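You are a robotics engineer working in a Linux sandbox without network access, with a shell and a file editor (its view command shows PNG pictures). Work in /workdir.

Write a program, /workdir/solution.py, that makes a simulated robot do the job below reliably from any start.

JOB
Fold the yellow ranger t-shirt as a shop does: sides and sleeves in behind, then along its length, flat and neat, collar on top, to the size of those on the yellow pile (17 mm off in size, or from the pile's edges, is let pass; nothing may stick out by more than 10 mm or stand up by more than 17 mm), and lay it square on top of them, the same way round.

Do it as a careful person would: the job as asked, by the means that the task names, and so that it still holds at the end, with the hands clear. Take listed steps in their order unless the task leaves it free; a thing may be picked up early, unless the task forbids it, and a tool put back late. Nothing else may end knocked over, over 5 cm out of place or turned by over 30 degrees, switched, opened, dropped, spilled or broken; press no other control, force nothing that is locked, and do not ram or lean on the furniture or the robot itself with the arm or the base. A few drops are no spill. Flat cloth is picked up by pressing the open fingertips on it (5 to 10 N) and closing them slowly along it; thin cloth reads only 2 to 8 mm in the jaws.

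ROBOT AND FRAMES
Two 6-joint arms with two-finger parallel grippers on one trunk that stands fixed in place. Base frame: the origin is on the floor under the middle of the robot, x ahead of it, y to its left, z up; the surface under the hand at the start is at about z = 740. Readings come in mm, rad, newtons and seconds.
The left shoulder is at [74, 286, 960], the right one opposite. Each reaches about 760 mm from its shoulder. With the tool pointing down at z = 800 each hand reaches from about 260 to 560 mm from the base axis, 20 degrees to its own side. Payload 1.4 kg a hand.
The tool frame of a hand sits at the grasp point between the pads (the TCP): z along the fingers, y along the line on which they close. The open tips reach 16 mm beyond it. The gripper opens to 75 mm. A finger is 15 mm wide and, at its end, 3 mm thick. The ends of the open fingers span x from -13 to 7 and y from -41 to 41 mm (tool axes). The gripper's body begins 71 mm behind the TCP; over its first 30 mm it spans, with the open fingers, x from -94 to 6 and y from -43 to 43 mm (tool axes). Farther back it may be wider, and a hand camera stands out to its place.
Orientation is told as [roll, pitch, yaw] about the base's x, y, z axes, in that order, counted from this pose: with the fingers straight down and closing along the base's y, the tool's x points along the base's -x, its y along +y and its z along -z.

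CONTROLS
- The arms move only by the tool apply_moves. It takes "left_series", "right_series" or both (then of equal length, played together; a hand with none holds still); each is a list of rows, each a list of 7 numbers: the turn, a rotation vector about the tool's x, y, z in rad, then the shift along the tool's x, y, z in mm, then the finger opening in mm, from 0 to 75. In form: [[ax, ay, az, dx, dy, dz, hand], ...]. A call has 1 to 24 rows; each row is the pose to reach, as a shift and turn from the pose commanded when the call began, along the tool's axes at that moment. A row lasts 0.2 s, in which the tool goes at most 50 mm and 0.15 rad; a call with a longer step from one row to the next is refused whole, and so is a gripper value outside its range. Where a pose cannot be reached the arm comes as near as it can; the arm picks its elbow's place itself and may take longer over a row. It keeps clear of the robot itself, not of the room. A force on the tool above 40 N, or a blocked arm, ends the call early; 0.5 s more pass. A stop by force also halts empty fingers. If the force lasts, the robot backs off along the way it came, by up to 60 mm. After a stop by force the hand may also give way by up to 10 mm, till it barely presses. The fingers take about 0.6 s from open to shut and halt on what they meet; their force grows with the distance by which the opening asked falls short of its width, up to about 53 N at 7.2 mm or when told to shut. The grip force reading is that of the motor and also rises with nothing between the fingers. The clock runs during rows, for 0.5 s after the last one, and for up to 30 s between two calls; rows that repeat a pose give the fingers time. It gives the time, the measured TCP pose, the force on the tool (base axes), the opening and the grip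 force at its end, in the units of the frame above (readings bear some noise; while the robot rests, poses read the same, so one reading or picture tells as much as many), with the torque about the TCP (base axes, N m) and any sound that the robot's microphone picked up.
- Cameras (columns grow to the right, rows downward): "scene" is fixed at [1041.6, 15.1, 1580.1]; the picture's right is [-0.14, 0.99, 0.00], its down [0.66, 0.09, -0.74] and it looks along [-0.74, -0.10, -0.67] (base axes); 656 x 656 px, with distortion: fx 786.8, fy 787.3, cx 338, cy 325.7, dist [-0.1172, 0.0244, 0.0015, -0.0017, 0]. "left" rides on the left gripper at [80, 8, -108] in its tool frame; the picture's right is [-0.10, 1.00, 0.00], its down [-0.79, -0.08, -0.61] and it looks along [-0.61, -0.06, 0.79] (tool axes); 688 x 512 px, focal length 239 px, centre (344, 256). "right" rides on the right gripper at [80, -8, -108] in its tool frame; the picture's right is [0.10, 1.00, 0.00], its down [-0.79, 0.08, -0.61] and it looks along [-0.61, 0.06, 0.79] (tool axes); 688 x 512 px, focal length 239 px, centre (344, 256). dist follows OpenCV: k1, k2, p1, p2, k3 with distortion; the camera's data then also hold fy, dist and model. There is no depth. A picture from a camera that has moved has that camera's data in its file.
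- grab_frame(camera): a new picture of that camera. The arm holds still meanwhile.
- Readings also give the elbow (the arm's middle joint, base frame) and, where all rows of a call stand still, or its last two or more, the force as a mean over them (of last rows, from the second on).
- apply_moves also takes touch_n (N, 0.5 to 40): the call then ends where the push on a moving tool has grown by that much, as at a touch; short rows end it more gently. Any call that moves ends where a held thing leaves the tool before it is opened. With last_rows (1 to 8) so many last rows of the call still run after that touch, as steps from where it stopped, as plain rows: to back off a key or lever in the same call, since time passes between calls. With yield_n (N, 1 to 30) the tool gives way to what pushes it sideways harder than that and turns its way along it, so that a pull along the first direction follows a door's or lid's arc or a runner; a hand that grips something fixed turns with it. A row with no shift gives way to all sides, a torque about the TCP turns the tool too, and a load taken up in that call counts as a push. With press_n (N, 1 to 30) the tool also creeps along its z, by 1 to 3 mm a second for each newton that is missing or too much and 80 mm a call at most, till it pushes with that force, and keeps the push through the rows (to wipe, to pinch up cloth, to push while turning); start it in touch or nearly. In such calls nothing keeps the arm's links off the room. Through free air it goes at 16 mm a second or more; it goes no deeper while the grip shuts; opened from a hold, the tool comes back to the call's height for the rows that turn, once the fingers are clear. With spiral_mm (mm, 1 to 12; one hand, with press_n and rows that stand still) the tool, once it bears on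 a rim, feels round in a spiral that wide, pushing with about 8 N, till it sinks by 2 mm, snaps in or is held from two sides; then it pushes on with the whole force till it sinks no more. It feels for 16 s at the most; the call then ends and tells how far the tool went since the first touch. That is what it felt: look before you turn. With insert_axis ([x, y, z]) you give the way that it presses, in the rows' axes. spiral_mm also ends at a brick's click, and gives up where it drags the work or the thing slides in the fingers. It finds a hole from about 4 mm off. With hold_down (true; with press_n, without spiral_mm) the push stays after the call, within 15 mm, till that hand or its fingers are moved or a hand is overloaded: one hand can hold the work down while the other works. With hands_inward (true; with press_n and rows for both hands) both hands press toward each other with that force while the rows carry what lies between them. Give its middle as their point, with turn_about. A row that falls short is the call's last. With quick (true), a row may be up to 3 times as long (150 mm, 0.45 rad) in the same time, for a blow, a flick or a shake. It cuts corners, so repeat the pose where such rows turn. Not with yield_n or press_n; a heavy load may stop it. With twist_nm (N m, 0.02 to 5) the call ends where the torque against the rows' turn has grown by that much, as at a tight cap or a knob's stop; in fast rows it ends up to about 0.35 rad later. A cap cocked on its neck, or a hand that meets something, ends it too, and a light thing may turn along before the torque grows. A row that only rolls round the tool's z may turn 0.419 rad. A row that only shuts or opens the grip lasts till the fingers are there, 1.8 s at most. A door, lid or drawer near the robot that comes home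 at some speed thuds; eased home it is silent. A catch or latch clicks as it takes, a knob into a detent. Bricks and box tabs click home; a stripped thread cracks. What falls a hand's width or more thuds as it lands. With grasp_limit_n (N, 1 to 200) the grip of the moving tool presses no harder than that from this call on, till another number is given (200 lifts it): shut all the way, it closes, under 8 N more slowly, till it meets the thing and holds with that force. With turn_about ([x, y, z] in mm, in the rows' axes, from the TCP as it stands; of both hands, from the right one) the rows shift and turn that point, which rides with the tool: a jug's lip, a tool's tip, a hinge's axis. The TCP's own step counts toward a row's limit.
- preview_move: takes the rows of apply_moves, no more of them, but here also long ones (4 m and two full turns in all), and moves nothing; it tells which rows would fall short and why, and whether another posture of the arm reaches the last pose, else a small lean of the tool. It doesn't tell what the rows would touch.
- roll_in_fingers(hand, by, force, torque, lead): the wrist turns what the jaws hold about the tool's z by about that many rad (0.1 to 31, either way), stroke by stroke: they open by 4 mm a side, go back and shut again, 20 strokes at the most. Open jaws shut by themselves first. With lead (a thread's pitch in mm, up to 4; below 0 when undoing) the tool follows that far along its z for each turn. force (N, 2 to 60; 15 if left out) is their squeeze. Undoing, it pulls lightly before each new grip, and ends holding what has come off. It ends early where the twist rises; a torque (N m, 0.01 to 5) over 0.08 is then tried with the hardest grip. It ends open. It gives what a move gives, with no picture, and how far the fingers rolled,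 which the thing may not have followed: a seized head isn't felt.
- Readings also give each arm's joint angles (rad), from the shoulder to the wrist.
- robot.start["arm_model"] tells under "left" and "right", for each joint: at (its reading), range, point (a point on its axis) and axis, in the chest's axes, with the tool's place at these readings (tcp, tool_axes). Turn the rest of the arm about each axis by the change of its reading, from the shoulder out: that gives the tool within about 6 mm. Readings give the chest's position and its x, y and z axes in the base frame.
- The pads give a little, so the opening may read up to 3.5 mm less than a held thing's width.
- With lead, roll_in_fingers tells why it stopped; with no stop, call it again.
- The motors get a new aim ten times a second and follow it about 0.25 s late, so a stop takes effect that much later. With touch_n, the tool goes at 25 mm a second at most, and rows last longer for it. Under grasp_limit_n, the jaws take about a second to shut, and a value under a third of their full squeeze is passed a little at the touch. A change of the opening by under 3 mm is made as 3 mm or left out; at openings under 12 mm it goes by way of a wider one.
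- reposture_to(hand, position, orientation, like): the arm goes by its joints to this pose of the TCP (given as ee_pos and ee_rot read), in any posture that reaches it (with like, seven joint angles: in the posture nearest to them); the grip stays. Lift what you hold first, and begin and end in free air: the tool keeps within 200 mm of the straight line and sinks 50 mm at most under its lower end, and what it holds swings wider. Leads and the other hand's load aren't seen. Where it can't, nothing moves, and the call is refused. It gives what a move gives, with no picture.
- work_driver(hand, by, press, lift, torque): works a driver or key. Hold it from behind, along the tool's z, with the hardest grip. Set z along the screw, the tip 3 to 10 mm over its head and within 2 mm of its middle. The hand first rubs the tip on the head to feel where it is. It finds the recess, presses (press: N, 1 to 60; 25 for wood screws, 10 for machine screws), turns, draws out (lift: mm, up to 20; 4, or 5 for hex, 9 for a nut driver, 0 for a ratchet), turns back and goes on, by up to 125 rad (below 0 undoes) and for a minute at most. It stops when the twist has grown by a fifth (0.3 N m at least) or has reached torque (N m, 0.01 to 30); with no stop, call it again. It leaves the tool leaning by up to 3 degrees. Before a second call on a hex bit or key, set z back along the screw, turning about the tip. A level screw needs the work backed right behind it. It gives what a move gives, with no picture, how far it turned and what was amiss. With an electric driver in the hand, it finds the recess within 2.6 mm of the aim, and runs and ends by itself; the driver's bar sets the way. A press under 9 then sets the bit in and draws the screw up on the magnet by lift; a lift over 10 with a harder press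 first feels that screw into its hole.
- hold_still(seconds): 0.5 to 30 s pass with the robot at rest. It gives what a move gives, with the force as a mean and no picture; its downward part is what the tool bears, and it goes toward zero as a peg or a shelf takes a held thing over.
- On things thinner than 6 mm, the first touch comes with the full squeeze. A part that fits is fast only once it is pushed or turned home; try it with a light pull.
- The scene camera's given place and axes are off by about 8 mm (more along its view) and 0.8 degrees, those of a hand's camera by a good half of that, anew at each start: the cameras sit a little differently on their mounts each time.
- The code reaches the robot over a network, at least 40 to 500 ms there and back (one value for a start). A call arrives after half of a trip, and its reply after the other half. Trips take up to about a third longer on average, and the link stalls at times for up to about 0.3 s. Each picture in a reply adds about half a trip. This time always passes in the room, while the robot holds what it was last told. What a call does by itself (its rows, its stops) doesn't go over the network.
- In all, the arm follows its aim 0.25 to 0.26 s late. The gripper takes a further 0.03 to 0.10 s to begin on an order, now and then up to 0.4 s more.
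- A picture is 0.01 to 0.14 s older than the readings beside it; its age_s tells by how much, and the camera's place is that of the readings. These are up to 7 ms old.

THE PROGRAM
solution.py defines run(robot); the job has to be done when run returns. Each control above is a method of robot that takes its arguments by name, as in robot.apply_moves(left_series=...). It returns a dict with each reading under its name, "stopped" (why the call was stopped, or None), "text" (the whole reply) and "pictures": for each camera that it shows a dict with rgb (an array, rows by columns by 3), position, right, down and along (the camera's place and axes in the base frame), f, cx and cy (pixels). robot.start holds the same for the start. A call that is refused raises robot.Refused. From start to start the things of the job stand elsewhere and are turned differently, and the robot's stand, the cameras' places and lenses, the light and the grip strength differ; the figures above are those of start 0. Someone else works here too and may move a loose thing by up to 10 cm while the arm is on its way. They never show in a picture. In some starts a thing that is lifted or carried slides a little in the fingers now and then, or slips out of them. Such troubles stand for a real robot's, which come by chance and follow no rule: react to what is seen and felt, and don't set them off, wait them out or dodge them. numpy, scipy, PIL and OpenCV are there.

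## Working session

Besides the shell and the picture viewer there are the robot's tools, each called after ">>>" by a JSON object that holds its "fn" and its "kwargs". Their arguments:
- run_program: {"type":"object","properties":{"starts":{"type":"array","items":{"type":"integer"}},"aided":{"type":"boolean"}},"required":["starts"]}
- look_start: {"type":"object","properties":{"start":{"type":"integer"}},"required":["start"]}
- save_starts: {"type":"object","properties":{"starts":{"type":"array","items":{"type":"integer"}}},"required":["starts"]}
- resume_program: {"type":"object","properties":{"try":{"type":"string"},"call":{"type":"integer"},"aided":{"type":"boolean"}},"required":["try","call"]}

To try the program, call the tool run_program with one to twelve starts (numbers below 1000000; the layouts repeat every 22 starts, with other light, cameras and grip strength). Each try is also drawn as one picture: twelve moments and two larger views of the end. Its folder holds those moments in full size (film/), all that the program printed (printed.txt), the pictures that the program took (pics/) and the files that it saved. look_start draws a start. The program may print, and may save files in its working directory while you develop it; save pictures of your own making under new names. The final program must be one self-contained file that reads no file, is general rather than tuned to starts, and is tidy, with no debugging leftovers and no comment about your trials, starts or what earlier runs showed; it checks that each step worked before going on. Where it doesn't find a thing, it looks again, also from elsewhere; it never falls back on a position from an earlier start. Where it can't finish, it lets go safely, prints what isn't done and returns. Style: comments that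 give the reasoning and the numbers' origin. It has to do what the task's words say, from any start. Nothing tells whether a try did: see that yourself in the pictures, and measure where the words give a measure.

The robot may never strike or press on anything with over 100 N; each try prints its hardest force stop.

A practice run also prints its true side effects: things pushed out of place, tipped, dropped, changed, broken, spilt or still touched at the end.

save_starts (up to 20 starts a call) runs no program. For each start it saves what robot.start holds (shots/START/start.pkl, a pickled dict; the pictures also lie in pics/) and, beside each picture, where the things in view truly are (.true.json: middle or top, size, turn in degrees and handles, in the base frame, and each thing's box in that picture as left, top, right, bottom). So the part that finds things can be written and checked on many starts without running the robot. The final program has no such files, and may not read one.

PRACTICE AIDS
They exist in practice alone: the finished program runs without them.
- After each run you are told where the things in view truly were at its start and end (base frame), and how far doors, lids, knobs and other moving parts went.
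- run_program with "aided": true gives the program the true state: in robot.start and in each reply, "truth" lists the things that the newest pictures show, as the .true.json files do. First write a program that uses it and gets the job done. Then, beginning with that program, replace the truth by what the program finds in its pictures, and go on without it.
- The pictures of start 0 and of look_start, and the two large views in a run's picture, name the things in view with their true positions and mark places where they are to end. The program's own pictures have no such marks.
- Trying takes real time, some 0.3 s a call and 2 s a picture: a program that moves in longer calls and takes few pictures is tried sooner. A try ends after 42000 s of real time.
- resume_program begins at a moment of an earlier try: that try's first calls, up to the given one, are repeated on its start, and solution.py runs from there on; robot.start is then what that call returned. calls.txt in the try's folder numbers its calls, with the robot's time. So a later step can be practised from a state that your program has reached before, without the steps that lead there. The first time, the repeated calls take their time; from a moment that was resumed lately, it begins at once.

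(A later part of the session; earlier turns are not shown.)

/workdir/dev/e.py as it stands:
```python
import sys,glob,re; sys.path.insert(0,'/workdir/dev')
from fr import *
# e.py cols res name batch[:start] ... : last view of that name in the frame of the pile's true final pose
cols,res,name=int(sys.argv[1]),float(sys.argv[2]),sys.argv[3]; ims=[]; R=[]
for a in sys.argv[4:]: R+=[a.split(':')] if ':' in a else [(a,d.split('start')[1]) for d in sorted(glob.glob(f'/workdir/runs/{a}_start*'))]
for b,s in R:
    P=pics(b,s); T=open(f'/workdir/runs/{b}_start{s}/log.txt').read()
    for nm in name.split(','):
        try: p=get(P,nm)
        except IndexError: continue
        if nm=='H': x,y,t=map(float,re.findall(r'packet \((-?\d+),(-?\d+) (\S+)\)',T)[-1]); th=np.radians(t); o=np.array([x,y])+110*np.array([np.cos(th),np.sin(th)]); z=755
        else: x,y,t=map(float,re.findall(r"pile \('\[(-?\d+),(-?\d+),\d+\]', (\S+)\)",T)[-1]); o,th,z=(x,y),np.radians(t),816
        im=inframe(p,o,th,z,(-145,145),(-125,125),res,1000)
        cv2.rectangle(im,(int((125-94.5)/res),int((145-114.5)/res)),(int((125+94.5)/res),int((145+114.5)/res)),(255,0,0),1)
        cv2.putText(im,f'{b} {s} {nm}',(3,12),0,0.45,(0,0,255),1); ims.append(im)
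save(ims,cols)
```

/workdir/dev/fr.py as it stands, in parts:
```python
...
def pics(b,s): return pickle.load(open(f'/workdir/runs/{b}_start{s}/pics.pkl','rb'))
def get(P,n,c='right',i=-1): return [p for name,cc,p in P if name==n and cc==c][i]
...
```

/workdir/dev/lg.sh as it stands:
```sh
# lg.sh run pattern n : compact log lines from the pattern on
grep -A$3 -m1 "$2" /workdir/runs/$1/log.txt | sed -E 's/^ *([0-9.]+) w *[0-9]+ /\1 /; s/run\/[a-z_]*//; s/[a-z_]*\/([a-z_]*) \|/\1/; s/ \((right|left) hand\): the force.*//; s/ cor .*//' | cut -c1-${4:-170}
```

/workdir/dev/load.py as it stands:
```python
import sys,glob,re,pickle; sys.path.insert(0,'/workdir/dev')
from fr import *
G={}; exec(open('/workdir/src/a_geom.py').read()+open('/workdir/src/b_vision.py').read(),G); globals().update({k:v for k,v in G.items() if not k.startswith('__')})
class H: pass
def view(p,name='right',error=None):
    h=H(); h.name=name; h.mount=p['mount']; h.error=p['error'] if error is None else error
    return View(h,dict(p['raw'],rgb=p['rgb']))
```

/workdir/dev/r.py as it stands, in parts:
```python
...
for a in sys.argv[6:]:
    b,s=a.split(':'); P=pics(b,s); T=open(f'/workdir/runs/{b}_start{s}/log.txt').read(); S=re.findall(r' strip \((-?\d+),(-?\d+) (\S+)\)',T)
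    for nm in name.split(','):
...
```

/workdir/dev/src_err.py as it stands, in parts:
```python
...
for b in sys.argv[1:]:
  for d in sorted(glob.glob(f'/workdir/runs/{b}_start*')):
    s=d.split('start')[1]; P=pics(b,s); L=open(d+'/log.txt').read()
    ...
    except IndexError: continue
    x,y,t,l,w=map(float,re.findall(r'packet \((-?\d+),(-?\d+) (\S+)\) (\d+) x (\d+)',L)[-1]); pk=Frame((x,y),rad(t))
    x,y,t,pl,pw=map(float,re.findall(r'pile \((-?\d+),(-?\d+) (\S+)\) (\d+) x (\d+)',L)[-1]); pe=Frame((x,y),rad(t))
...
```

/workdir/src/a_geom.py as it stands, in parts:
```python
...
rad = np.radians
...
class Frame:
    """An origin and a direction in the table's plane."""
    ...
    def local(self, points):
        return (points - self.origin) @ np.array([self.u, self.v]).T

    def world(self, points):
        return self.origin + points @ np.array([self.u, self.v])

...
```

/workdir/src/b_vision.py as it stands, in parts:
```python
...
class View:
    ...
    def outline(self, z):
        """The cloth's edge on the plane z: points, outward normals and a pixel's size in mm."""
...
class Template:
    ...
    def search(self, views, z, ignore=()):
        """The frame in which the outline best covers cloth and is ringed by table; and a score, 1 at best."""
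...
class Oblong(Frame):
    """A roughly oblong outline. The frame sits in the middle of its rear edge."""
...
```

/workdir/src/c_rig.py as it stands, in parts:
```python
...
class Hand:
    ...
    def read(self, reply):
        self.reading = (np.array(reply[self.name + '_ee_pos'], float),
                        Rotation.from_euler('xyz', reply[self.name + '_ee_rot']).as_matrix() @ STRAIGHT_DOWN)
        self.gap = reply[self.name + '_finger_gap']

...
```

>>> {"fn": "run_program", "kwargs": {"starts": [4092,4099,4093,4111,4116,4134,4125,4129,4145,4142,4146,4136], "aided": true}}

```text
start 4092: the program ran to its end; ended at 118 s after 88 calls; force stops 0; side effects: none; picture: runs/027_start4092/film.png
truly, at the start (base frame, mm): yellow ranger t-shirt middle [431.0, -85.0, 742.0], its own corners (two of the hem, then the upper outer ends) [[186.0, 62.0, 742.0], [214.0, -270.0, 742.0], [566.0, -327.0, 743.0], [524.0, 176.0, 743.0]], the middle of its top edge [633.0, -68.0, 742.0], 100% lying open; folded yellow t-shirt middle [354.0, -588.0, 792.0], turned -120.0 degrees; folded yellow t-shirt middle [359.0, -590.0, 771.0], turned -119.0 degrees; folded yellow t-shirt middle [356.0, -583.0, 750.0], turned -122.0 degrees
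truly, at the end (base frame, mm): yellow ranger t-shirt middle [463.0, 20.0, 746.0], its own corners (two of the hem, then the upper outer ends) [[481.0, -206.0, 756.0], [345.0, -138.0, 742.0], [275.0, 169.0, 743.0], [450.0, 136.0, 747.0]], the middle of its top edge [531.0, 199.0, 742.0], 69% lying open; folded yellow t-shirt middle [356.0, -583.0, 750.0], turned -122.0 degrees; folded yellow t-shirt middle [354.0, -588.0, 792.0], turned -120.0 degrees; folded yellow t-shirt middle [359.0, -590.0, 771.0], turned -119.0 degrees
EXC the fingers got no hold of the cloth

start 4099: the program ran to its end; ended at 244 s after 153 calls; force stops 0; side effects: none; picture: runs/027_start4099/film.png
truly, at the start (base frame, mm): yellow ranger t-shirt middle [519.0, -52.0, 742.0], its own corners (two of the hem, then the upper outer ends) [[252.0, 50.0, 742.0], [338.0, -272.0, 742.0], [694.0, -266.0, 743.0], [565.0, 222.0, 743.0]], the middle of its top edge [715.0, 0.0, 742.0], 100% lying open; folded yellow t-shirt middle [412.0, -484.0, 792.0], turned -102.0 degrees; folded yellow t-shirt middle [421.0, -495.0, 771.0], turned -101.0 degrees; folded yellow t-shirt middle [416.0, -487.0, 750.0], turned -103.0 degrees
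truly, at the end (base frame, mm): yellow ranger t-shirt middle [377.0, -489.0, 813.0], its own corners (two of the hem, then the upper outer ends) [[482.0, -482.0, 810.0], [450.0, -548.0, 812.0], [391.0, -469.0, 807.0], [373.0, -542.0, 816.0]], the middle of its top edge [487.0, -533.0, 804.0], 29% lying open; folded yellow t-shirt middle [408.0, -495.0, 792.0], turned -111.0 degrees; folded yellow t-shirt middle [422.0, -495.0, 771.0], turned -100.0 degrees; folded yellow t-shirt middle [417.0, -487.0, 750.0], turned -103.0 degrees

start 4093: the program ran to its end; ended at 205 s after 154 calls; force stops 0; side effects: none; picture: runs/027_start4093/film.png
truly, at the start (base frame, mm): yellow ranger t-shirt middle [494.0, -44.0, 742.0], its own corners (two of the hem, then the upper outer ends) [[234.0, 72.0, 742.0], [301.0, -254.0, 742.0], [657.0, -268.0, 743.0], [555.0, 226.0, 743.0]], the middle of its top edge [693.0, -3.0, 742.0], 100% lying open; folded yellow t-shirt middle [363.0, -487.0, 792.0], turned -61.0 degrees; folded yellow t-shirt middle [372.0, -488.0, 771.0], turned -60.0 degrees; folded yellow t-shirt middle [365.0, -487.0, 750.0], turned -62.0 degrees
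truly, at the end (base frame, mm): yellow ranger t-shirt middle [350.0, -500.0, 813.0], its own corners (two of the hem, then the upper outer ends) [[412.0, -408.0, 809.0], [433.0, -479.0, 812.0], [343.0, -467.0, 812.0], [393.0, -540.0, 818.0]], the middle of its top edge [452.0, -442.0, 804.0], 30% lying open; folded yellow t-shirt middle [372.0, -478.0, 792.0], turned -60.0 degrees; folded yellow t-shirt middle [378.0, -482.0, 771.0], turned -59.0 degrees; folded yellow t-shirt middle [369.0, -481.0, 750.0], turned -62.0 degrees

start 4111: the program ran to its end; ended at 253 s after 156 calls; force stops 1, the hardest at 40 N; side effects: none; picture: runs/027_start4111/film.png
truly, at the start (base frame, mm): yellow ranger t-shirt middle [541.0, -52.0, 742.0], its own corners (two of the hem, then the upper outer ends) [[324.0, 134.0, 742.0], [296.0, -198.0, 742.0], [634.0, -313.0, 743.0], [676.0, 190.0, 743.0]], the middle of its top edge [743.0, -69.0, 742.0], 100% lying open; folded yellow t-shirt middle [500.0, -491.0, 792.0], turned -122.0 degrees; folded yellow t-shirt middle [505.0, -494.0, 771.0], turned -121.0 degrees; folded yellow t-shirt middle [503.0, -487.0, 750.0], turned -123.0 degrees
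truly, at the end (base frame, mm): yellow ranger t-shirt middle [478.0, -490.0, 816.0], its own corners (two of the hem, then the upper outer ends) [[545.0, -554.0, 811.0], [524.0, -582.0, 809.0], [536.0, -470.0, 823.0], [468.0, -516.0, 809.0]], the middle of its top edge [549.0, -569.0, 817.0], 26% lying open; folded yellow t-shirt middle [498.0, -502.0, 792.0], turned -135.0 degrees; folded yellow t-shirt middle [506.0, -494.0, 771.0], turned -121.0 degrees; folded yellow t-shirt middle [503.0, -487.0, 750.0], turned -123.0 degrees

start 4116: the program ran to its end; ended at 257 s after 154 calls; force stops 0; side effects: none; picture: runs/027_start4116/film.png
truly, at the start (base frame, mm): yellow ranger t-shirt middle [412.0, -39.0, 742.0], its own corners (two of the hem, then the upper outer ends) [[198.0, 150.0, 742.0], [165.0, -182.0, 742.0], [501.0, -301.0, 743.0], [551.0, 201.0, 743.0]], the middle of its top edge [614.0, -59.0, 742.0], 100% lying open; folded yellow t-shirt middle [347.0, -488.0, 792.0], turned -115.0 degrees; folded yellow t-shirt middle [354.0, -491.0, 771.0], turned -114.0 degrees; folded yellow t-shirt middle [351.0, -482.0, 750.0], turned -117.0 degrees
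truly, at the end (base frame, mm): yellow ranger t-shirt middle [340.0, -476.0, 813.0], its own corners (two of the hem, then the upper outer ends) [[443.0, -490.0, 810.0], [398.0, -543.0, 813.0], [350.0, -458.0, 808.0], [337.0, -524.0, 816.0]], the middle of its top edge [438.0, -532.0, 804.0], 29% lying open; folded yellow t-shirt middle [370.0, -487.0, 792.0], turned -116.0 degrees; folded yellow t-shirt middle [375.0, -489.0, 771.0], turned -111.0 degrees; folded yellow t-shirt middle [369.0, -480.0, 750.0], turned -113.0 degrees

start 4134: the program ran to its end; ended at 253 s after 176 calls; force stops 2, the hardest at 40 N; side effects: none; picture: runs/027_start4134/film.png
truly, at the start (base frame, mm): yellow ranger t-shirt middle [492.0, -115.0, 742.0], its own corners (two of the hem, then the upper outer ends) [[210.0, -67.0, 742.0], [356.0, -366.0, 742.0], [705.0, -292.0, 743.0], [485.0, 162.0, 743.0]], the middle of its top edge [674.0, -27.0, 742.0], 100% lying open; folded yellow t-shirt middle [494.0, -552.0, 792.0], turned -103.0 degrees; folded yellow t-shirt middle [503.0, -563.0, 771.0], turned -102.0 degrees; folded yellow t-shirt middle [498.0, -554.0, 750.0], turned -105.0 degrees
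truly, at the end (base frame, mm): yellow ranger t-shirt middle [467.0, -560.0, 814.0], its own corners (two of the hem, then the upper outer ends) [[583.0, -578.0, 811.0], [545.0, -636.0, 812.0], [411.0, -578.0, 818.0], [465.0, -608.0, 827.0]], the middle of its top edge [555.0, -618.0, 813.0], 28% lying open; folded yellow t-shirt middle [487.0, -565.0, 792.0], turned -113.0 degrees; folded yellow t-shirt middle [503.0, -563.0, 771.0], turned -102.0 degrees; folded yellow t-shirt middle [498.0, -554.0, 750.0], turned -105.0 degrees

start 4125: the program ran to its end; ended at 194 s after 152 calls; force stops 0; side effects: none; picture: runs/027_start4125/film.png
truly, at the start (base frame, mm): yellow ranger t-shirt middle [512.0, 94.0, 742.0], its own corners (two of the hem, then the upper outer ends) [[244.0, 191.0, 742.0], [334.0, -129.0, 742.0], [691.0, -118.0, 743.0], [554.0, 367.0, 743.0]], the middle of its top edge [707.0, 148.0, 742.0], 100% lying open; folded yellow t-shirt middle [376.0, -346.0, 792.0], turned -101.0 degrees; folded yellow t-shirt middle [385.0, -357.0, 771.0], turned -100.0 degrees; folded yellow t-shirt middle [380.0, -349.0, 750.0], turned -102.0 degrees
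truly, at the end (base frame, mm): yellow ranger t-shirt middle [367.0, -343.0, 812.0], its own corners (two of the hem, then the upper outer ends) [[465.0, -334.0, 810.0], [427.0, -389.0, 810.0], [406.0, -309.0, 811.0], [382.0, -408.0, 817.0]], the middle of its top edge [484.0, -354.0, 804.0], 28% lying open; folded yellow t-shirt middle [400.0, -336.0, 792.0], turned -104.0 degrees; folded yellow t-shirt middle [404.0, -347.0, 771.0], turned -101.0 degrees; folded yellow t-shirt middle [397.0, -340.0, 750.0], turned -103.0 degrees

start 4129: the program ran to its end; ended at 259 s after 155 calls; force stops 0; side effects: none; picture: runs/027_start4129/film.png
truly, at the start (base frame, mm): yellow ranger t-shirt middle [418.0, -136.0, 742.0], its own corners (two of the hem, then the upper outer ends) [[179.0, 20.0, 742.0], [194.0, -313.0, 742.0], [544.0, -383.0, 743.0], [521.0, 121.0, 743.0]], the middle of its top edge [621.0, -127.0, 742.0], 100% lying open; folded yellow t-shirt middle [389.0, -618.0, 792.0], turned -71.0 degrees; folded yellow t-shirt middle [400.0, -617.0, 771.0], turned -70.0 degrees; folded yellow t-shirt middle [393.0, -612.0, 750.0], turned -72.0 degrees
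truly, at the end (base frame, mm): yellow ranger t-shirt middle [371.0, -621.0, 814.0], its own corners (two of the hem, then the upper outer ends) [[445.0, -523.0, 813.0], [470.0, -613.0, 814.0], [382.0, -590.0, 818.0], [396.0, -669.0, 816.0]], the middle of its top edge [465.0, -570.0, 811.0], 27% lying open; folded yellow t-shirt middle [394.0, -615.0, 792.0], turned -69.0 degrees; folded yellow t-shirt middle [402.0, -617.0, 771.0], turned -69.0 degrees; folded yellow t-shirt middle [394.0, -612.0, 750.0], turned -72.0 degrees

start 4145: the program ran to its end; ended at 225 s after 153 calls; force stops 0; side effects: none; picture: runs/027_start4145/film.png
truly, at the start (base frame, mm): yellow ranger t-shirt middle [489.0, -21.0, 742.0], its own corners (two of the hem, then the upper outer ends) [[314.0, 205.0, 742.0], [220.0, -115.0, 742.0], [527.0, -295.0, 743.0], [671.0, 188.0, 743.0]], the middle of its top edge [683.0, -79.0, 742.0], 100% lying open; folded yellow t-shirt middle [500.0, -496.0, 792.0], turned -112.0 degrees; folded yellow t-shirt middle [507.0, -500.0, 771.0], turned -111.0 degrees; folded yellow t-shirt middle [503.0, -491.0, 750.0], turned -114.0 degrees
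truly, at the end (base frame, mm): yellow ranger t-shirt middle [465.0, -483.0, 816.0], its own corners (two of the hem, then the upper outer ends) [[557.0, -498.0, 813.0], [513.0, -561.0, 807.0], [512.0, -472.0, 829.0], [486.0, -472.0, 809.0]], the middle of its top edge [542.0, -549.0, 804.0], 26% lying open; folded yellow t-shirt middle [495.0, -507.0, 792.0], turned -113.0 degrees; folded yellow t-shirt middle [507.0, -500.0, 771.0], turned -111.0 degrees; folded yellow t-shirt middle [503.0, -491.0, 750.0], turned -114.0 degrees

start 4142: the program ran to its end; ended at 236 s after 153 calls; force stops 0; side effects: none; picture: runs/027_start4142/film.png
truly, at the start (base frame, mm): yellow ranger t-shirt middle [406.0, 2.0, 742.0], its own corners (two of the hem, then the upper outer ends) [[170.0, 161.0, 742.0], [180.0, -172.0, 742.0], [529.0, -247.0, 743.0], [513.0, 258.0, 743.0]], the middle of its top edge [609.0, 8.0, 742.0], 100% lying open; folded yellow t-shirt middle [380.0, -442.0, 792.0], turned -113.0 degrees; folded yellow t-shirt middle [387.0, -446.0, 771.0], turned -112.0 degrees; folded yellow t-shirt middle [383.0, -437.0, 750.0], turned -114.0 degrees
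truly, at the end (base frame, mm): yellow ranger t-shirt middle [346.0, -446.0, 816.0], its own corners (two of the hem, then the upper outer ends) [[422.0, -457.0, 811.0], [391.0, -511.0, 810.0], [396.0, -420.0, 825.0], [332.0, -479.0, 818.0]], the middle of its top edge [430.0, -514.0, 804.0], 27% lying open; folded yellow t-shirt middle [376.0, -460.0, 792.0], turned -114.0 degrees; folded yellow t-shirt middle [391.0, -443.0, 771.0], turned -111.0 degrees; folded yellow t-shirt middle [386.0, -435.0, 750.0], turned -113.0 degrees

start 4146: the program ran to its end; ended at 219 s after 155 calls; force stops 0; side effects: none; picture: runs/027_start4146/film.png
truly, at the start (base frame, mm): yellow ranger t-shirt middle [539.0, -111.0, 742.0], its own corners (two of the hem, then the upper outer ends) [[341.0, 94.0, 742.0], [282.0, -234.0, 742.0], [607.0, -380.0, 743.0], [697.0, 117.0, 743.0]], the middle of its top edge [739.0, -147.0, 742.0], 100% lying open; folded yellow t-shirt middle [392.0, -472.0, 792.0], turned -105.0 degrees; folded yellow t-shirt middle [400.0, -481.0, 771.0], turned -104.0 degrees; folded yellow t-shirt middle [396.0, -473.0, 750.0], turned -107.0 degrees
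truly, at the end (base frame, mm): yellow ranger t-shirt middle [377.0, -457.0, 816.0], its own corners (two of the hem, then the upper outer ends) [[462.0, -471.0, 812.0], [422.0, -534.0, 809.0], [414.0, -431.0, 814.0], [368.0, -394.0, 812.0]], the middle of its top edge [471.0, -513.0, 804.0], 28% lying open; folded yellow t-shirt middle [392.0, -474.0, 792.0], turned -105.0 degrees; folded yellow t-shirt middle [405.0, -473.0, 771.0], turned -104.0 degrees; folded yellow t-shirt middle [398.0, -469.0, 750.0], turned -105.0 degrees

start 4136: the program ran to its end; ended at 206 s after 170 calls; force stops 0; side effects: none; picture: runs/027_start4136/film.png
truly, at the start (base frame, mm): yellow ranger t-shirt middle [431.0, -85.0, 742.0], its own corners (two of the hem, then the upper outer ends) [[186.0, 62.0, 742.0], [214.0, -270.0, 742.0], [566.0, -327.0, 743.0], [524.0, 176.0, 743.0]], the middle of its top edge [633.0, -68.0, 742.0], 100% lying open; folded yellow t-shirt middle [354.0, -588.0, 792.0], turned -120.0 degrees; folded yellow t-shirt middle [359.0, -590.0, 771.0], turned -119.0 degrees; folded yellow t-shirt middle [356.0, -583.0, 750.0], turned -122.0 degrees
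truly, at the end (base frame, mm): yellow ranger t-shirt middle [334.0, -561.0, 814.0], its own corners (two of the hem, then the upper outer ends) [[440.0, -573.0, 813.0], [369.0, -661.0, 813.0], [350.0, -556.0, 807.0], [320.0, -627.0, 818.0]], the middle of its top edge [438.0, -603.0, 805.0], 27% lying open; folded yellow t-shirt middle [358.0, -594.0, 792.0], turned -122.0 degrees; folded yellow t-shirt middle [365.0, -591.0, 771.0], turned -119.0 degrees; folded yellow t-shirt middle [362.0, -583.0, 750.0], turned -122.0 degrees
```

```bash
cd /workdir; cat > dev/sum.sh <<'E'
b=$1; shift; for d in /workdir/runs/${b}_start*; do s=${d##*start}; echo -n "$s L$((s%22)): "; grep -h "after S\|packet (\|OPT\|PINCH\|WAY\|TOUCH\|REL\|placed \|stopped\|Failed:\|Error" $d/log.txt | grep -v "REL.*zzz" | sed -E 's/^ *[0-9.]+ w *[0-9]+ //; s/PINCH (.).* op [0-9]+ gap /\1/; s/after S.*first/S/; s/ tip \[.*\]//; s/packet \(.* (.*)\)/\n  pk \1/; s/placed [a-z]* nose.* size/sz/; s/.*(stopped).{11}.*: (.{14}).*/\1 \2/; s/REL/\n  REL/; s/\.([] ])/\1/g; s/  +/ /g; s/\[ /[/g; s/pile moved/pm/' | tr '\n' ';' | sed 's/;;/\n  /g' ; echo; done
E
bash dev/sum.sh 027; python dev/e.py 6 1.3 H,one,two 027:4099 027:4093 027:4111 027:4116 027:4134 027:4125 027:4129 027:4145 027:4142 027:4146 027:4136
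```

```text
4092 L0: r3.4;l4.2;S [100 89];r0.0;r0.0;r0.0;r0.0;<run_path>.Failed: the fingers got no hold of the cloth;
4093 L1: r2.9;l4.2;S [90 87];r2.2;l2.7;l3.8;r2.7
   pk 4.6 214 x 199;OPT [38 -66] [37 20 0 45] 0.06;TOUCH -4.8;stopped the force on t;r7.5;WAY 120 turn [39 -10 -5] lean 45;trim/measure_placed | r 337,-414,1045 e 4,0,0 F 2,-1,1 g 75.0 
   REL nose [37 19] mid [37 22] turn 1.6 top 835.0 pm [-0 -1] 0;sz 188 195 exp [37 20];OPT [38 -40] [24 10 0 45] 0.05;WAY2 45 turn [5 -7] room 22;TOUCH 2.4;r8.5;square_up/measure_placed | r 303,-417,1035 e 4,0,0 F 3,0,2 g 75.0 
   REL nose [-10 -8] mid [-10 -2] turn 3.3 top 844.0 pm [13 4] 1;sz 190 192 exp [0 0];square_up/measure_placed | r 303,-417,1036 e 3,0,1 F 1,0,2 g 75.0 
   REL nose [-12 -8] mid [-13 -2] turn 2.7 top 836.0 pm [13 4] 1;sz 192 196 exp [0 0];
4099 L7: r3.7;l4.3;S [96 89];r2.2;l3.7;l1.6;r4.3
   pk -0.5 219 x 198;OPT [38 -66] [37 40 0 45] 0.12;TOUCH -5.1;r7.8;WAY 120 turn [62 -49 -24] lean 48;trim/measure_placed | r 383,-399,1031 e 2,0,-8 F 0,0,-1 g 75.0 
   REL nose [44 11] mid [42 28] turn 9.5 top 836.0 pm [-4 -12] -10;sz 203 164 exp [37 20];OPT [38 -50] [29 30 0 45] 0.14;WAY2 54 turn [-2 -8] room 22;TOUCH -0.5;r8.4;square_up/measure_placed | r 367,-415,1032 e 0,1,-8 F -1,0,-2 g 75.0 
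   REL nose [-2 -10] mid [-3 4] turn 7.3 top 839.0 pm [2 1] 1;sz 186 185 exp [0 0];square_up/measure_placed | r 368,-416,1036 e 1,0,-3 F -1,-1,-3 g 75.0 
   REL nose [-8 -5] mid [-8 5] turn 5.8 top 832.0 pm [2 1] 1;sz 192 183 exp [0 0];
4111 L19: l4.2;r3.0;S [102 82];l2.9;r3.2;l3.8;r4.3;stopped the force on t
   pk -10.2 201 x 191;OPT [38 -66] [37 40 0 45] 0.11;TOUCH -4.8;stopped the force on t;r9.0;WAY 120 turn [83 -67 -37] lean 53;trim/measure_placed | r 467,-413,1037 e 0,1,1 F -3,0,-3 g 74.9 
   REL nose [53 5] mid [52 19] turn 7.6 top 842.0 pm [3 -11] -13;sz 175 177 exp [37 20];OPT [38 -40] [24 30 0 45] 0.27;WAY2 49 turn [-3 -4] room 22;TOUCH -2.6;r8.8;square_up/measure_placed | r 444,-426,1039 e -1,0,1 F -3,1,-2 g 74.7 
   REL nose [9 -4] mid [9 -10] turn -3.0 top 843.0 pm [1 1] 0;sz 179 173 exp [0 0];square_up/measure_placed | r 447,-425,1043 e 2,1,6 F -1,-1,0 g 74.7 
   REL nose [3 -5] mid [3 -11] turn -3.1 top 840.0 pm [1 1] 0;sz 185 171 exp [0 0];
4116 L2: r3.8;l3.4;S [97 91];r2.2;l2.7;l3.4;r3.8
   pk -2.9 213 x 197;OPT [70 -60] [48 50 0 45] 0.1;TOUCH -4.5;stopped the force on t;r9.0;WAY 120 turn [47 -46 -23] lean 45;trim/measure_placed | r 344,-411,1038 e 1,0,-5 F -2,0,-2 g 74.5 
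   REL nose [54 33] mid [54 28] turn -2.9 top 840.0 pm [0 -3] -4;sz 191 175 exp [32 27];OPT [38 -55] [32 30 0 45] 0.0;WAY2 61 turn [-3 6] room 22;TOUCH -1.1;r8.6;square_up/measure_placed | r 326,-418,1042 e 0,0,-1 F -2,1,-2 g 74.7 
   REL nose [-3 1] mid [-3 0] turn -0.4 top 838.0 pm [19 15] 3;sz 186 195 exp [0 0];square_up/measure_placed | r 328,-419,1044 e 2,0,1 F 1,0,0 g 74.7 
   REL nose [-4 -0] mid [-4 -1] turn -0.2 top 833.0 pm [19 15] 3;sz 188 197 exp [0 0];
4125 L11: r3.1;l3.6;S [96 85];r3.1;l3.1;l4.2;r3.1
   pk 6.6 212 x 191;OPT [70 -58] [47 50 0 45] 0.03;TOUCH -3.3;r7.0;WAY 120 turn [38 -38 -17] lean 46;trim/measure_placed | r 329,-275,1035 e 1,2,-6 F -1,1,-2 g 74.6 
   REL nose [49 28] mid [49 36] turn 3.9 top 841.0 pm [-1 -2] -1;sz 197 164 exp [33 26];OPT [38 -50] [29 30 0 45] 0.02;WAY2 61 turn [5 -9] room 22;TOUCH -4.0;r7.8;square_up/measure_placed | r 311,-284,1035 e 0,2,-5 F 1,1,-1 g 74.9 
   REL nose [-10 -13] mid [-10 -7] turn 3.2 top 835.0 pm [22 17] -2;sz 196 177 exp [0 0];square_up/measure_placed | r 312,-284,1040 e 2,2,-1 F 3,0,1 g 74.9 
   REL nose [-13 -13] mid [-13 -7] turn 3.2 top 836.0 pm [22 17] -2;sz 200 177 exp [0 0];
4129 L15: r3.4;l5.0;S [84 82];r3.2;l3.6;l3.9;r2.9
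   pk 7.5 212 x 196;OPT [55 -60] [40 0 0 45] 0.03;TOUCH -6.3;stopped the force on t;r7.7;WAY 120 turn [38 -17 -9] lean 45;trim/measure_placed | r 269,-451,946 e 0,-1,1 F 1,0,2 g 75.0 
   REL nose [42 17] mid [41 32] turn 7.9 top 839.0 pm [0 -0] 0;sz 190 179 exp [35 22];OPT [38 -58] [33 -10 0 45] 0.03;WAY2 54 turn [-1 -7] room 22;TOUCH 3.1;r7.3;square_up/measure_placed | r 256,-458,936 e -1,1,-1 F 0,1,1 g 74.8 
   REL nose [-10 -5] mid [-11 6] turn 6.0 top 846.0 pm [6 1] 2;sz 196 178 exp [0 0];square_up/measure_placed | r 257,-458,938 e 0,1,1 F 0,0,1 g 75.0 
   REL nose [-11 -7] mid [-11 4] turn 5.9 top 843.0 pm [6 1] 2;sz 195 180 exp [0 0];
4134 L20: r4.2;l4.9;S [92 84];r2.7;l3.0;l2.3;r3.0;stopped the force on t;stopped the force on t
   pk -0.5 199 x 189;OPT [70 -58] [46 50 0 45] -0.0;TOUCH -7.9;r7.6;WAY 120 turn [63 -49 -26] lean 52;trim/measure_placed | r 476,-469,1033 e 4,2,-7 F 0,1,-2 g 74.9 
   REL nose [59 33] mid [59 37] turn 1.9 top 842.0 pm [-5 -14] -10;sz 178 173 exp [33 26];OPT [55 -48] [34 50 0 45] 0.11;WAY2 61 turn [2 -4] room 22;TOUCH 2.0;stopped the force on t;r8.4;square_up/measure_placed | r 467,-495,1033 e 11,-1,-9 F -2,1,-5 g 74.5 
   REL nose [8 1] mid [8 5] turn 2.4 top 840.0 pm [1 0] 0;sz 190 190 exp [0 0];square_up/measure_placed | r 466,-497,1041 e 10,-3,-1 F 0,0,0 g 74.9 
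   REL nose [5 1] mid [5 4] turn 1.9 top 836.0 pm [1 0] 0;sz 192 191 exp [0 0];
4136 L0: r3.4;l3.6;S [87 89];r2.2;l2.8;l3.8;r4.3
   pk 7.0 207 x 199;OPT [110 -60] [78 60 0 45] 0.08;TOUCH -4.7;r8.0;WAY 120 turn [2 -25 -13] lean 45;trim/measure_placed | r 374,-501,1040 e 5,-1,-3 F 4,-1,2 g 75.0 
   REL nose [53 45] mid [53 37] turn -4.6 top 852.0 pm [-1 -6] -3;sz 173 166 exp [14 39];OPT [38 -51] [30 30 0 45] -0.0;WAY2 62 turn [9 -4] room 22;TOUCH -0.9;r9.6;square_up/measure_placed | r 356,-518,1037 e 2,0,-7 F 0,0,-2 g 75.0 
   REL nose [-4 2] mid [-5 17] turn 8.0 top 843.0 pm [7 4] 1;sz 183 174 exp [0 0];square_up/measure_placed | r 355,-519,1041 e 1,0,-2 F 0,-1,-1 g 74.6 
   REL nose [-5 2] mid [-6 16] turn 7.8 top 838.0 pm [7 4] 1;sz 184 176 exp [0 0];
4142 L6: l3.5;r4.6;S [93 84];l2.4;r2.7;l3.5;r3.5
   pk -6.6 214 x 196;OPT [110 -60] [78 80 0 45] 0.12;TOUCH -3.5;r7.6;WAY 120 turn [16 -21 -10] lean 45;trim/measure_placed | r 370,-360,1042 e 5,1,-2 F 3,0,1 g 74.6 
   REL nose [54 52] mid [53 69] turn 9.1 top 846.0 pm [0 -29] -4;sz 166 168 exp [14 39];OPT [85 -46] [49 60 0 45] 0.11;WAY2 89 turn [-2 -7] room 22;TOUCH 2.0;r6.2;square_up/measure_placed | r 348,-397,1037 e 2,1,-7 F 1,1,-2 g 74.8 
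   REL nose [9 -4] mid [9 -2] turn 1.0 top 848.0 pm [2 11] 3;sz 160 188 exp [0 0];square_up/measure_placed | r 347,-397,1043 e 0,1,-1 F -2,0,-1 g 75.0 
   REL nose [5 -5] mid [5 -2] turn 1.2 top 839.0 pm [2 11] 3;sz 165 191 exp [0 0];
4145 L9: l4.0;r4.7;S [96 83];l2.5;r2.5;l3.4;r3.7
   pk -6.4 211 x 191;OPT [110 -58] [78 60 0 45] 0.06;TOUCH -2.9;r6.8;WAY 120 turn [33 -32 -17] lean 51;trim/measure_placed | r 461,-397,1033 e 3,2,-4 F 1,0,0 g 75.0 
   REL nose [56 45] mid [55 60] turn 7.7 top 847.0 pm [-0 -10] -1;sz 162 177 exp [15 39];OPT [70 -50] [42 50 0 45] 0.21;WAY2 80 turn [3 -11] room 22;TOUCH 2.5;r8.7;square_up/measure_placed | r 447,-418,1032 e 4,1,-4 F 4,0,1 g 75.0 
   REL nose [12 15] mid [11 2] turn -7.4 top 845.0 pm [-0 -2] 0;sz 160 195 exp [0 0];square_up/measure_placed | r 445,-419,1036 e 2,1,1 F -1,-1,0 g 74.7 
   REL nose [3 11] mid [2 -1] turn -6.3 top 842.0 pm [-0 -2] 0;sz 167 191 exp [0 0];
4146 L10: l2.6;r3.5;S [95 83];l2.4;r2.6;l2.2;r4.0
   pk -8.6 203 x 206;OPT [110 -60] [78 70 0 45] 0.08;TOUCH -2.6;r7.7;WAY 120 turn [20 -18 -9] lean 45;trim/measure_placed | r 385,-382,1040 e 3,1,-5 F 2,0,1 g 74.8 
   REL nose [52 46] mid [52 52] turn 3.6 top 857.0 pm [-2 -11] -2;sz 175 176 exp [14 39];OPT [85 -50] [52 60 0 45] 0.08;WAY2 72 turn [-6 2] room 22;TOUCH 2.0;stopped the force on t;r8.8;square_up/measure_placed | r 373,-408,1040 e 5,-1,-3 F -2,0,-1 g 74.8 
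   REL nose [17 15] mid [16 2] turn -7.1 top 856.0 pm [2 9] 2;sz 172 193 exp [0 0];square_up/measure_placed | r 371,-407,1046 e 3,0,2 F -1,0,0 g 75.0 
   REL nose [13 15] mid [12 2] turn -6.6 top 843.0 pm [2 9] 2;sz 174 195 exp [0 0];
```

View /workdir/dev/m.png

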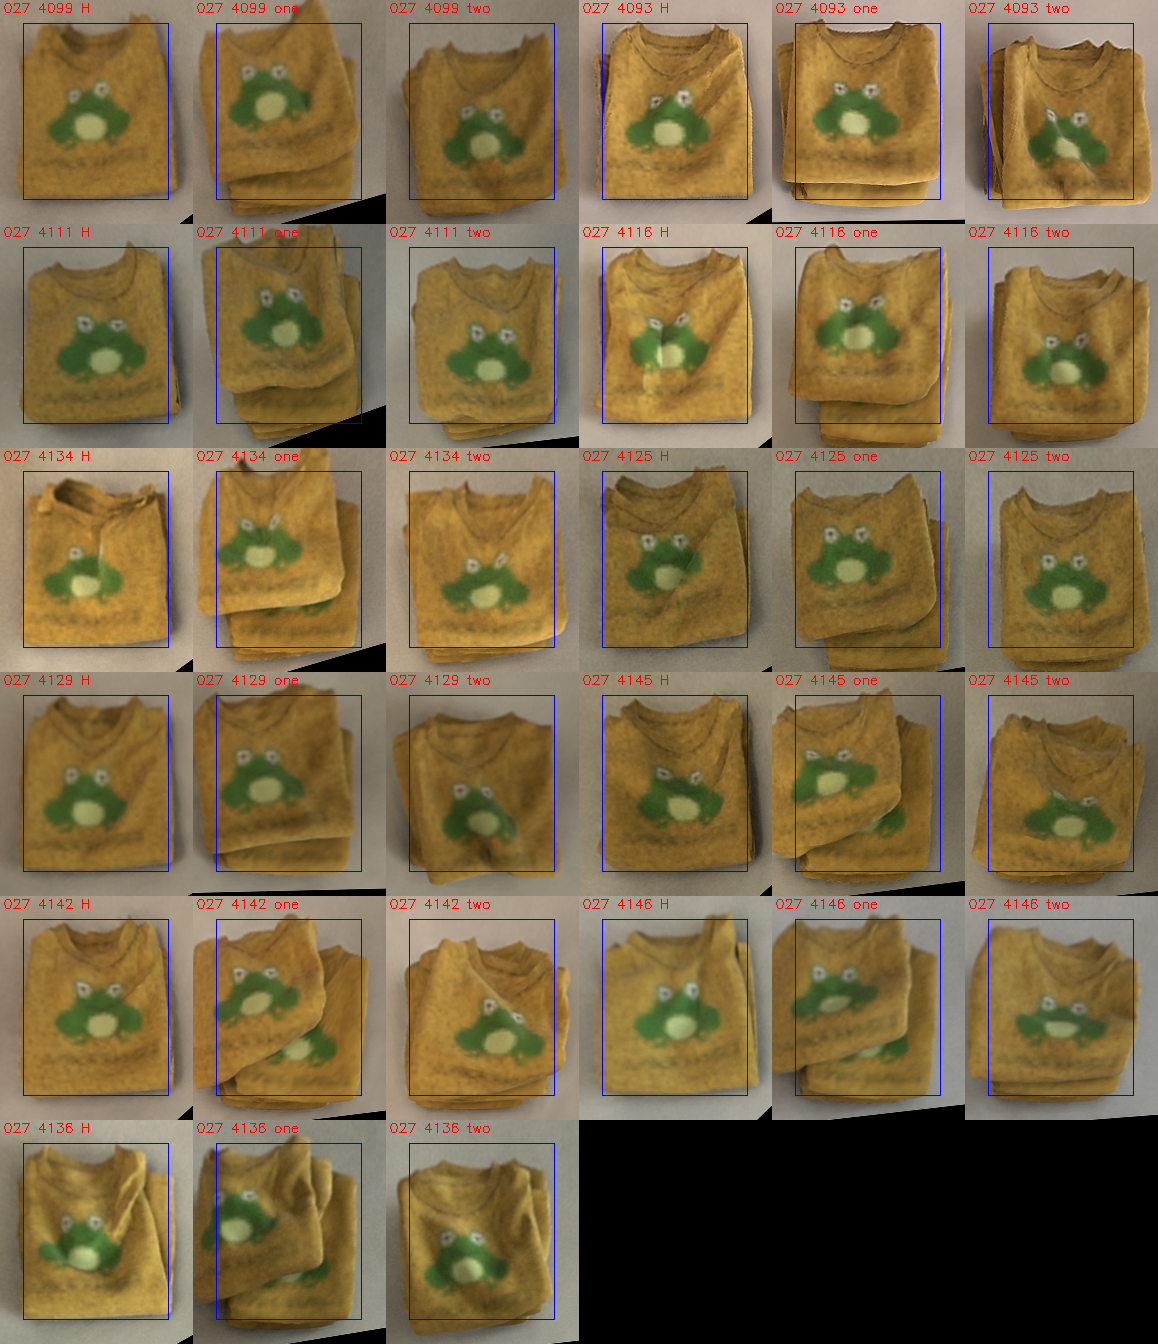

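```bash
cd /workdir; grep -B3 -A3 -m2 "fold_in_half.*stopped" runs/027_start4134/log.txt | sed -E 's/^ *([0-9.]+) w *[0-9]+ /\1 /; s/ cor .*//' | cut -c1-210; echo; grep -B2 -A2 -m1 "fold_in_half.*stopped" runs/027_start4111/log.txt | sed -E 's/^ *([0-9.]+) w *[0-9]+ /\1 /; s/ cor .*//'| cut -c1-210; echo; bash dev/lg.sh 027_start4092 "after S" 22 150
```

```text
153.3 drawn [-54.777206005371, -49.909625707173156]
156.5 run/fold_in_half | l 543,35,772 e 1,-2,11 F -12,2,2 g 2.3 | r 571,-96,772 e 7,5,11 F -2,0,1 g 3.0  
157.9 fold_in_half/release | l 556,36,766 e -1,-1,5 F -6,0,1 g 30.4 | r 584,-94,770 e 5,5,9 F -20,-4,3 g 29.6  
158.8 fold_in_half/release | l 555,36,762 e -23,-2,-15 F -3,1,-1 g 30.4 | r 589,-88,787 e -12,9,9 F -16,-2,0 g 29.6 stopped in row 2 (right hand): the force on the tool passed its limit  
158.8 STATE lay_on_pile
160.2 park/jump | l 567,192,855 e 267,-238,-155 F 8,-5,-4 g 30.4 stopped (right hand): the force on the tool passed its limit at 40 N ( 
160.2 POSTURE [0.079, 0.998, 0.0, 0.805, 1.175, 1.023, -0.96] [-0.38  0.07  0.    1.56  1.46  1.57 -0.81]

144.4 drawn [-55.966129490047415, -46.62055824792939]
148.1 run/fold_in_half | l 563,105,772 e 0,-7,11 F -14,1,2 g 3.8 | r 552,-33,774 e 3,4,13 F -1,0,3 g 4.2  
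150.5 fold_in_half/release | l 590,100,783 e 13,-11,22 F -13,2,2 g 29.9 | r 568,-34,771 e 4,3,10 F 0,0,0 g 30.2 stopped in row 2 (left hand): the force on the tool passed its limit a 
152.3 fold_in_half/release | l 591,100,841 e -10,1,-22 F 15,-2,-1 g 29.9 | r 576,-37,834 e -3,-2,-17 F 1,0,-2 g 30.2  
152.3 STATE lay_on_pile

84.8 after S (458,-218 78.8) seen 0.34839816933638446 first [100.  89.] tip [338. 256.]
86.6 jump r 312,-154,800 e 1,0,-3 F 3,3,0 g 75.0  
88.3 jump l 291,147,806 e 3,-2,3 F 1,1,2 g 28.3  
88.3 edge right None
89.5 pinch r 313,-153,758 e 2,0,3 F 0,1,2 g 40.0  
90.4 pinch r 311,-154,747 e 1,0,2 F 0,0,2 g 40.0  
91.6 pinch r 312,-153,738 e 2,1,-6 F 1,0,3 g 40.0  
93.4 pinch r 318,-157,737 e -12,1,-7 F -6,-1,7 g 0.0  
94.4 pinch r 323,-158,762 e -7,0,-19 F -1,1,-2 g 0.0  
94.4 PINCH right op 40 gap 0.0
95.7 pinch_up r 323,-158,762 e -6,0,-4 F -1,0,-2 g 40.0  
96.8 pinch r 313,-154,760 e 2,0,5 F 3,2,1 g 43.1  
97.6 pinch r 312,-154,748 e 2,0,4 F 1,-1,1 g 43.1  
98.9 pinch r 312,-153,738 e 2,0,-6 F 0,-1,4 g 43.1  
100.7 pinch r 319,-157,737 e -12,1,-6 F -5,-1,9 g 0.0  
101.7 pinch r 324,-158,759 e -7,0,-21 F 0,1,-3 g 0.0  
101.7 PINCH right op 43 gap 0.0
102.9 pinch_up r 326,-159,759 e -6,-1,-4 F 0,1,-2 g 40.0  
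103.9 pinch r 314,-153,760 e 2,0,5 F 2,0,2 g 45.9  
104.8 pinch r 312,-155,749 e 2,-1,5 F 1,1,2 g 45.9  
106.0 pinch r 312,-154,738 e 2,0,-5 F 0,-2,5 g 45.9  
108.0 pinch r 320,-158,738 e -12,-1,-6 F -6,-1,6 g 0.0  
109.0 pinch r 325,-159,762 e -7,-1,-18 F 0,-1,-5 g 0.0  
```

```bash
cd /workdir; python dev/e.py 8 1.4 H 024 026 027
```

```text
(no output)
```

View /workdir/dev/m.png

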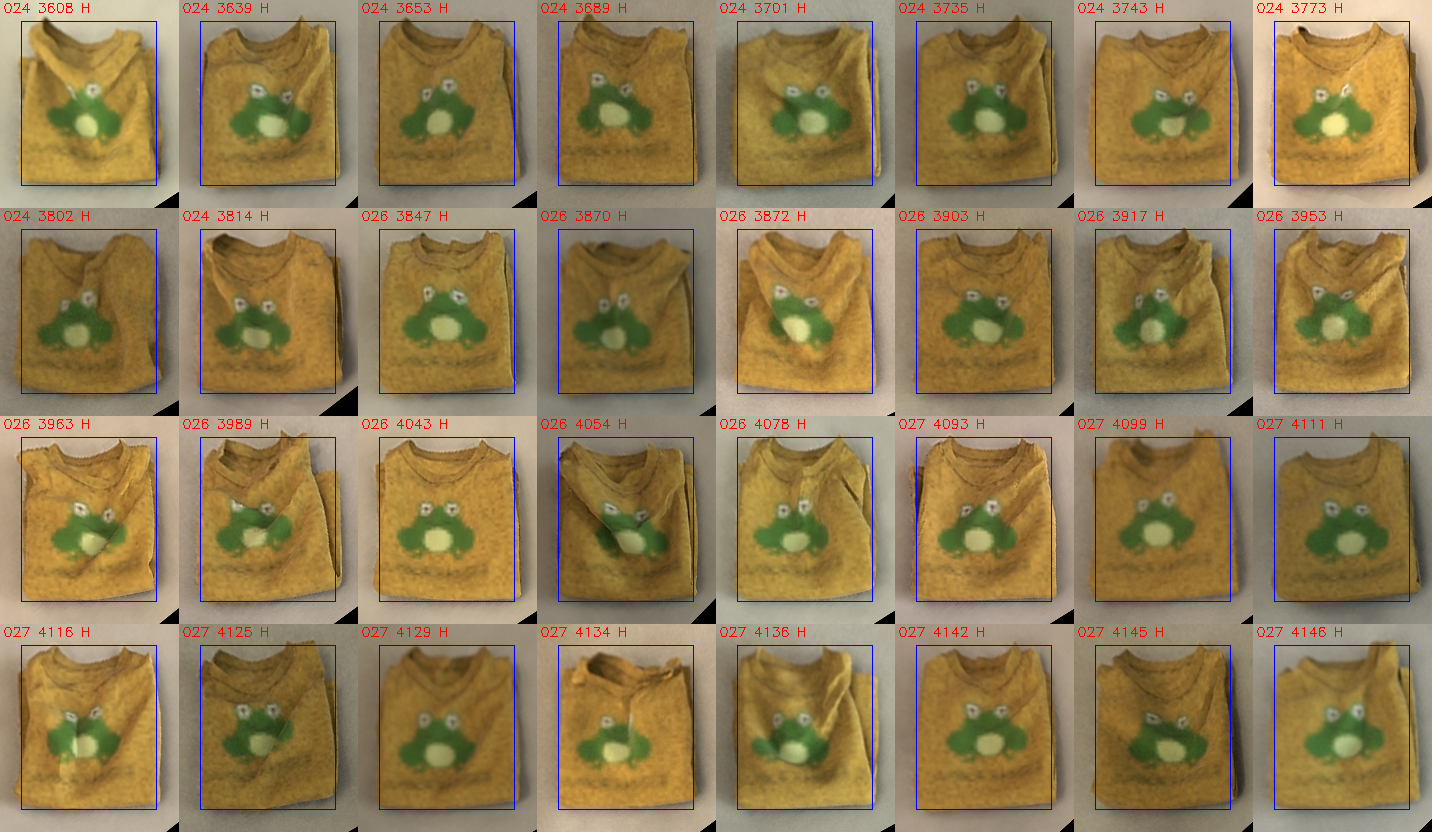

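```bash
cd /workdir; cat > dev/hw.py <<'E'
from load import *
for b in sys.argv[1:]:
  for d in sorted(glob.glob(f'/workdir/runs/{b}_start*')):
    s=d.split('start')[1]; T=open(d+'/log.txt').read()
    if 'packet (' not in T: continue
    H=T[T.index('STATE fold_in_half'):T.index('STATE lay_on_pile')]; x,y,t=map(float,re.search(r'strip \((-?\d+),(-?\d+) (\S+)\)',H).groups()); st=Frame((x,y),rad(t))
    pos={}; 
    def get_(line):
        return {m[0]:(st.local(np.array([float(m[1]),float(m[2])])),float(m[3]),np.array(m[4:7],float)) for m in re.findall(r'([lr]) (-?\d+),(-?\d+),(\d+) e (-?\d+),(-?\d+),(-?\d+)',line)}
    L=H.split('\n'); pre={}; grip={}
    for i,l in enumerate(L):
        if 'pinch |' in l:
            for h,v in get_(l).items(): pos.setdefault(h,[]).append(v)
    lay=get_([l for l in L if 'run/fold_in_half |' in l][-1])
    pk=Oblong.__new__(Oblong); x,y,t=map(float,re.findall(r'packet \((-?\d+),(-?\d+) (\S+)\)',T)[0]); f=Frame((x,y),rad(t))
    p=get(pics(b,s),'H'); P,N,_=view(p).outline(755); q=f.local(P); q=q[(abs(q[:,1])<130)&(abs(q[:,0]-110)<140)]; far=q[q[:,0]>np.percentile(q[:,0],97)-38]
    print(b,s,re.search(r'\) (\d+ x \d+)',H).group(1),' '.join('%s b %4.0f %4.0f %4.0f lay %4.0f z%3.0f e%3.0f'%(h,pos[h][-4][0][1],pos[h][-3][0][1],pos[h][-2][0][1],lay[h][0][1],lay[h][1]-743,lay[h][2][2]) for h in 'lr'),'x %.0f'%st.world(lay['r'][0])[0],'n',len(pos['l'])//5,len(pos['r'])//5,'gaps',re.findall(r'gap (\S+)',H)[-2:],'W %.0f %.0f'%(far[:,1].max(),far[:,1].min()))
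E
cd dev; python hw.py 024 026 027 | sed "s/'//g"
```

```text
024 3608 430 x 185 l b  -68  -69  -63 lay  -71 z 27 e  9 r b   70   70   65 lay   74 z 23 e  5 x 563 n 1 1 gaps [3.1, 2.9] W 86 -92
024 3639 430 x 188 l b  -67  -68  -62 lay  -71 z 24 e  6 r b   70   70   62 lay   74 z 32 e 14 x 550 n 1 1 gaps [2.2, 2.6] W 87 -89
024 3653 429 x 191 l b  -70  -66  -58 lay  -76 z 26 e 10 r b   66   67   64 lay   77 z 24 e  8 x 561 n 1 1 gaps [3.1, 3.8] W 95 -94
024 3689 430 x 185 l b  -63  -64  -58 lay  -71 z 28 e 10 r b   70   71   66 lay   73 z 23 e  5 x 564 n 1 1 gaps [3.1, 3.1] W 91 -88
024 3701 432 x 191 l b  -73  -73  -68 lay  -75 z 23 e  5 r b   72   71   63 lay   74 z 26 e  8 x 559 n 1 1 gaps [3.0, 3.4] W 98 -100
024 3735 432 x 188 l b  -69  -67  -63 lay  -77 z 22 e  6 r b   69   66   60 lay   76 z 25 e  9 x 549 n 2 1 gaps [2.4, 3.4] W 89 -94
024 3743 429 x 185 l b  -69  -70  -65 lay  -74 z 25 e  7 r b   69   70   61 lay   74 z 24 e  6 x 551 n 1 1 gaps [2.1, 2.8] W 93 -96
024 3773 429 x 193 l b  -70  -71  -61 lay  -74 z 28 e 10 r b   67   67   63 lay   71 z 24 e  6 x 574 n 1 1 gaps [3.4, 3.4] W 98 -102
024 3802 433 x 190 l b  -71  -65  -58 lay  -78 z 24 e  8 r b   65   64   61 lay   73 z 22 e  6 x 566 n 1 1 gaps [1.7, 2.4] W 97 -95
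024 3814 429 x 188 l b  -64  -65  -60 lay  -68 z 25 e  7 r b   67   69   65 lay   70 z 22 e  4 x 547 n 1 1 gaps [3.0, 3.2] W 96 -102
026 3847 436 x 178 l b  -65  -65  -59 lay  -70 z 19 e  1 r b   65   65   58 lay   70 z 28 e 10 x 558 n 1 1 gaps [3.9, 2.3] W 83 -85
026 3870 431 x 184 l b  -62  -62  -56 lay  -66 z 27 e  9 r b   68   69   64 lay   73 z 21 e  3 x 569 n 1 1 gaps [3.1, 2.8] W 91 -88
026 3872 429 x 183 l b  -68  -69  -63 lay  -71 z 26 e  8 r b   67   67   65 lay   71 z 19 e  1 x 571 n 1 1 gaps [4.0, 1.9] W 91 -90
026 3903 431 x 187 l b  -70  -70  -66 lay  -74 z 23 e  5 r b   73   75   67 lay   77 z 29 e 11 x 550 n 2 1 gaps [3.7, 4.0] W 92 -90
026 3917 431 x 181 l b  -63  -64  -56 lay  -66 z 25 e  7 r b   64   65   61 lay   71 z 25 e  7 x 559 n 1 2 gaps [0.0, 4.6] W 97 -91
026 3953 431 x 180 l b  -63  -63  -54 lay  -69 z 26 e  8 r b   66   67   62 lay   69 z 23 e  5 x 577 n 2 1 gaps [2.0, 4.1] W 84 -89
026 3963 434 x 176 l b  -65  -66  -63 lay  -70 z 25 e  7 r b   69   69   62 lay   72 z 33 e 15 x 575 n 2 1 gaps [3.1, 2.5] W 101 -92
026 3989 429 x 185 l b  -59  -59  -54 lay  -62 z 26 e  8 r b   61   62   56 lay   66 z 26 e  8 x 556 n 1 2 gaps [0.0, 4.1] W 91 -59
026 4043 429 x 186 l b  -69  -69  -62 lay  -73 z 26 e  8 r b   71   72   67 lay   76 z 23 e  5 x 563 n 1 1 gaps [3.4, 2.5] W 101 -93
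026 4054 432 x 186 l b  -70  -70  -64 lay  -75 z 29 e 11 r b   71   72   63 lay   73 z 30 e 12 x 555 n 2 1 gaps [3.3, 3.3] W 94 -95
026 4078 429 x 183 l b  -66  -66  -60 lay  -73 z 30 e 12 r b   64   65   60 lay   67 z 25 e  7 x 564 n 1 1 gaps [3.1, 2.4] W 94 -85
027 4093 429 x 182 l b  -60  -59  -51 lay  -62 z 31 e 13 r b   64   64   60 lay   68 z 25 e  7 x 557 n 1 1 gaps [3.8, 2.7] W 107 -88
027 4099 434 x 185 l b  -56  -57  -48 lay  -57 z 25 e  7 r b   64   65   60 lay   70 z 27 e  9 x 578 n 1 1 gaps [1.6, 4.3] W 85 -81
027 4111 433 x 176 l b  -69  -69  -63 lay  -68 z 29 e 11 r b   66   67   60 lay   70 z 31 e 13 x 552 n 1 1 gaps [3.8, 4.3] W 83 -95
027 4116 430 x 187 l b  -69  -66  -57 lay  -71 z 25 e  7 r b   70   70   65 lay   74 z 26 e  8 x 564 n 1 1 gaps [3.4, 3.8] W 98 -92
027 4125 432 x 183 l b  -66  -63  -58 lay  -71 z 27 e  9 r b   65   66   59 lay   68 z 27 e  9 x 573 n 1 1 gaps [4.2, 3.1] W 97 -78
027 4129 418 x 188 l b  -46  -41  -35 lay  -50 z 28 e 10 r b   68   69   65 lay   71 z 28 e 10 x 564 n 1 1 gaps [3.9, 2.9] W 88 -91
027 4134 433 x 183 l b  -63  -61  -54 lay  -68 z 29 e 11 r b   63   64   59 lay   65 z 29 e 11 x 571 n 1 1 gaps [2.3, 3.0] W 90 -89
027 4136 428 x 176 l b  -59  -59  -51 lay  -65 z 27 e  9 r b   64   66   61 lay   66 z 26 e  8 x 562 n 1 1 gaps [3.8, 4.3] W 96 -99
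027 4142 435 x 184 l b  -66  -67  -60 lay  -72 z 29 e 11 r b   66   64   56 lay   69 z 26 e  8 x 559 n 1 1 gaps [3.5, 3.5] W 86 -90
027 4145 430 x 188 l b  -68  -68  -64 lay  -70 z 27 e  9 r b   68   67   59 lay   73 z 27 e  9 x 555 n 1 1 gaps [3.4, 3.7] W 94 -97
027 4146 431 x 185 l b  -70  -70  -66 lay  -75 z 24 e  6 r b   69   66   58 lay   72 z 26 e  8 x 539 n 1 1 gaps [2.2, 4.0] W 77 -93
```

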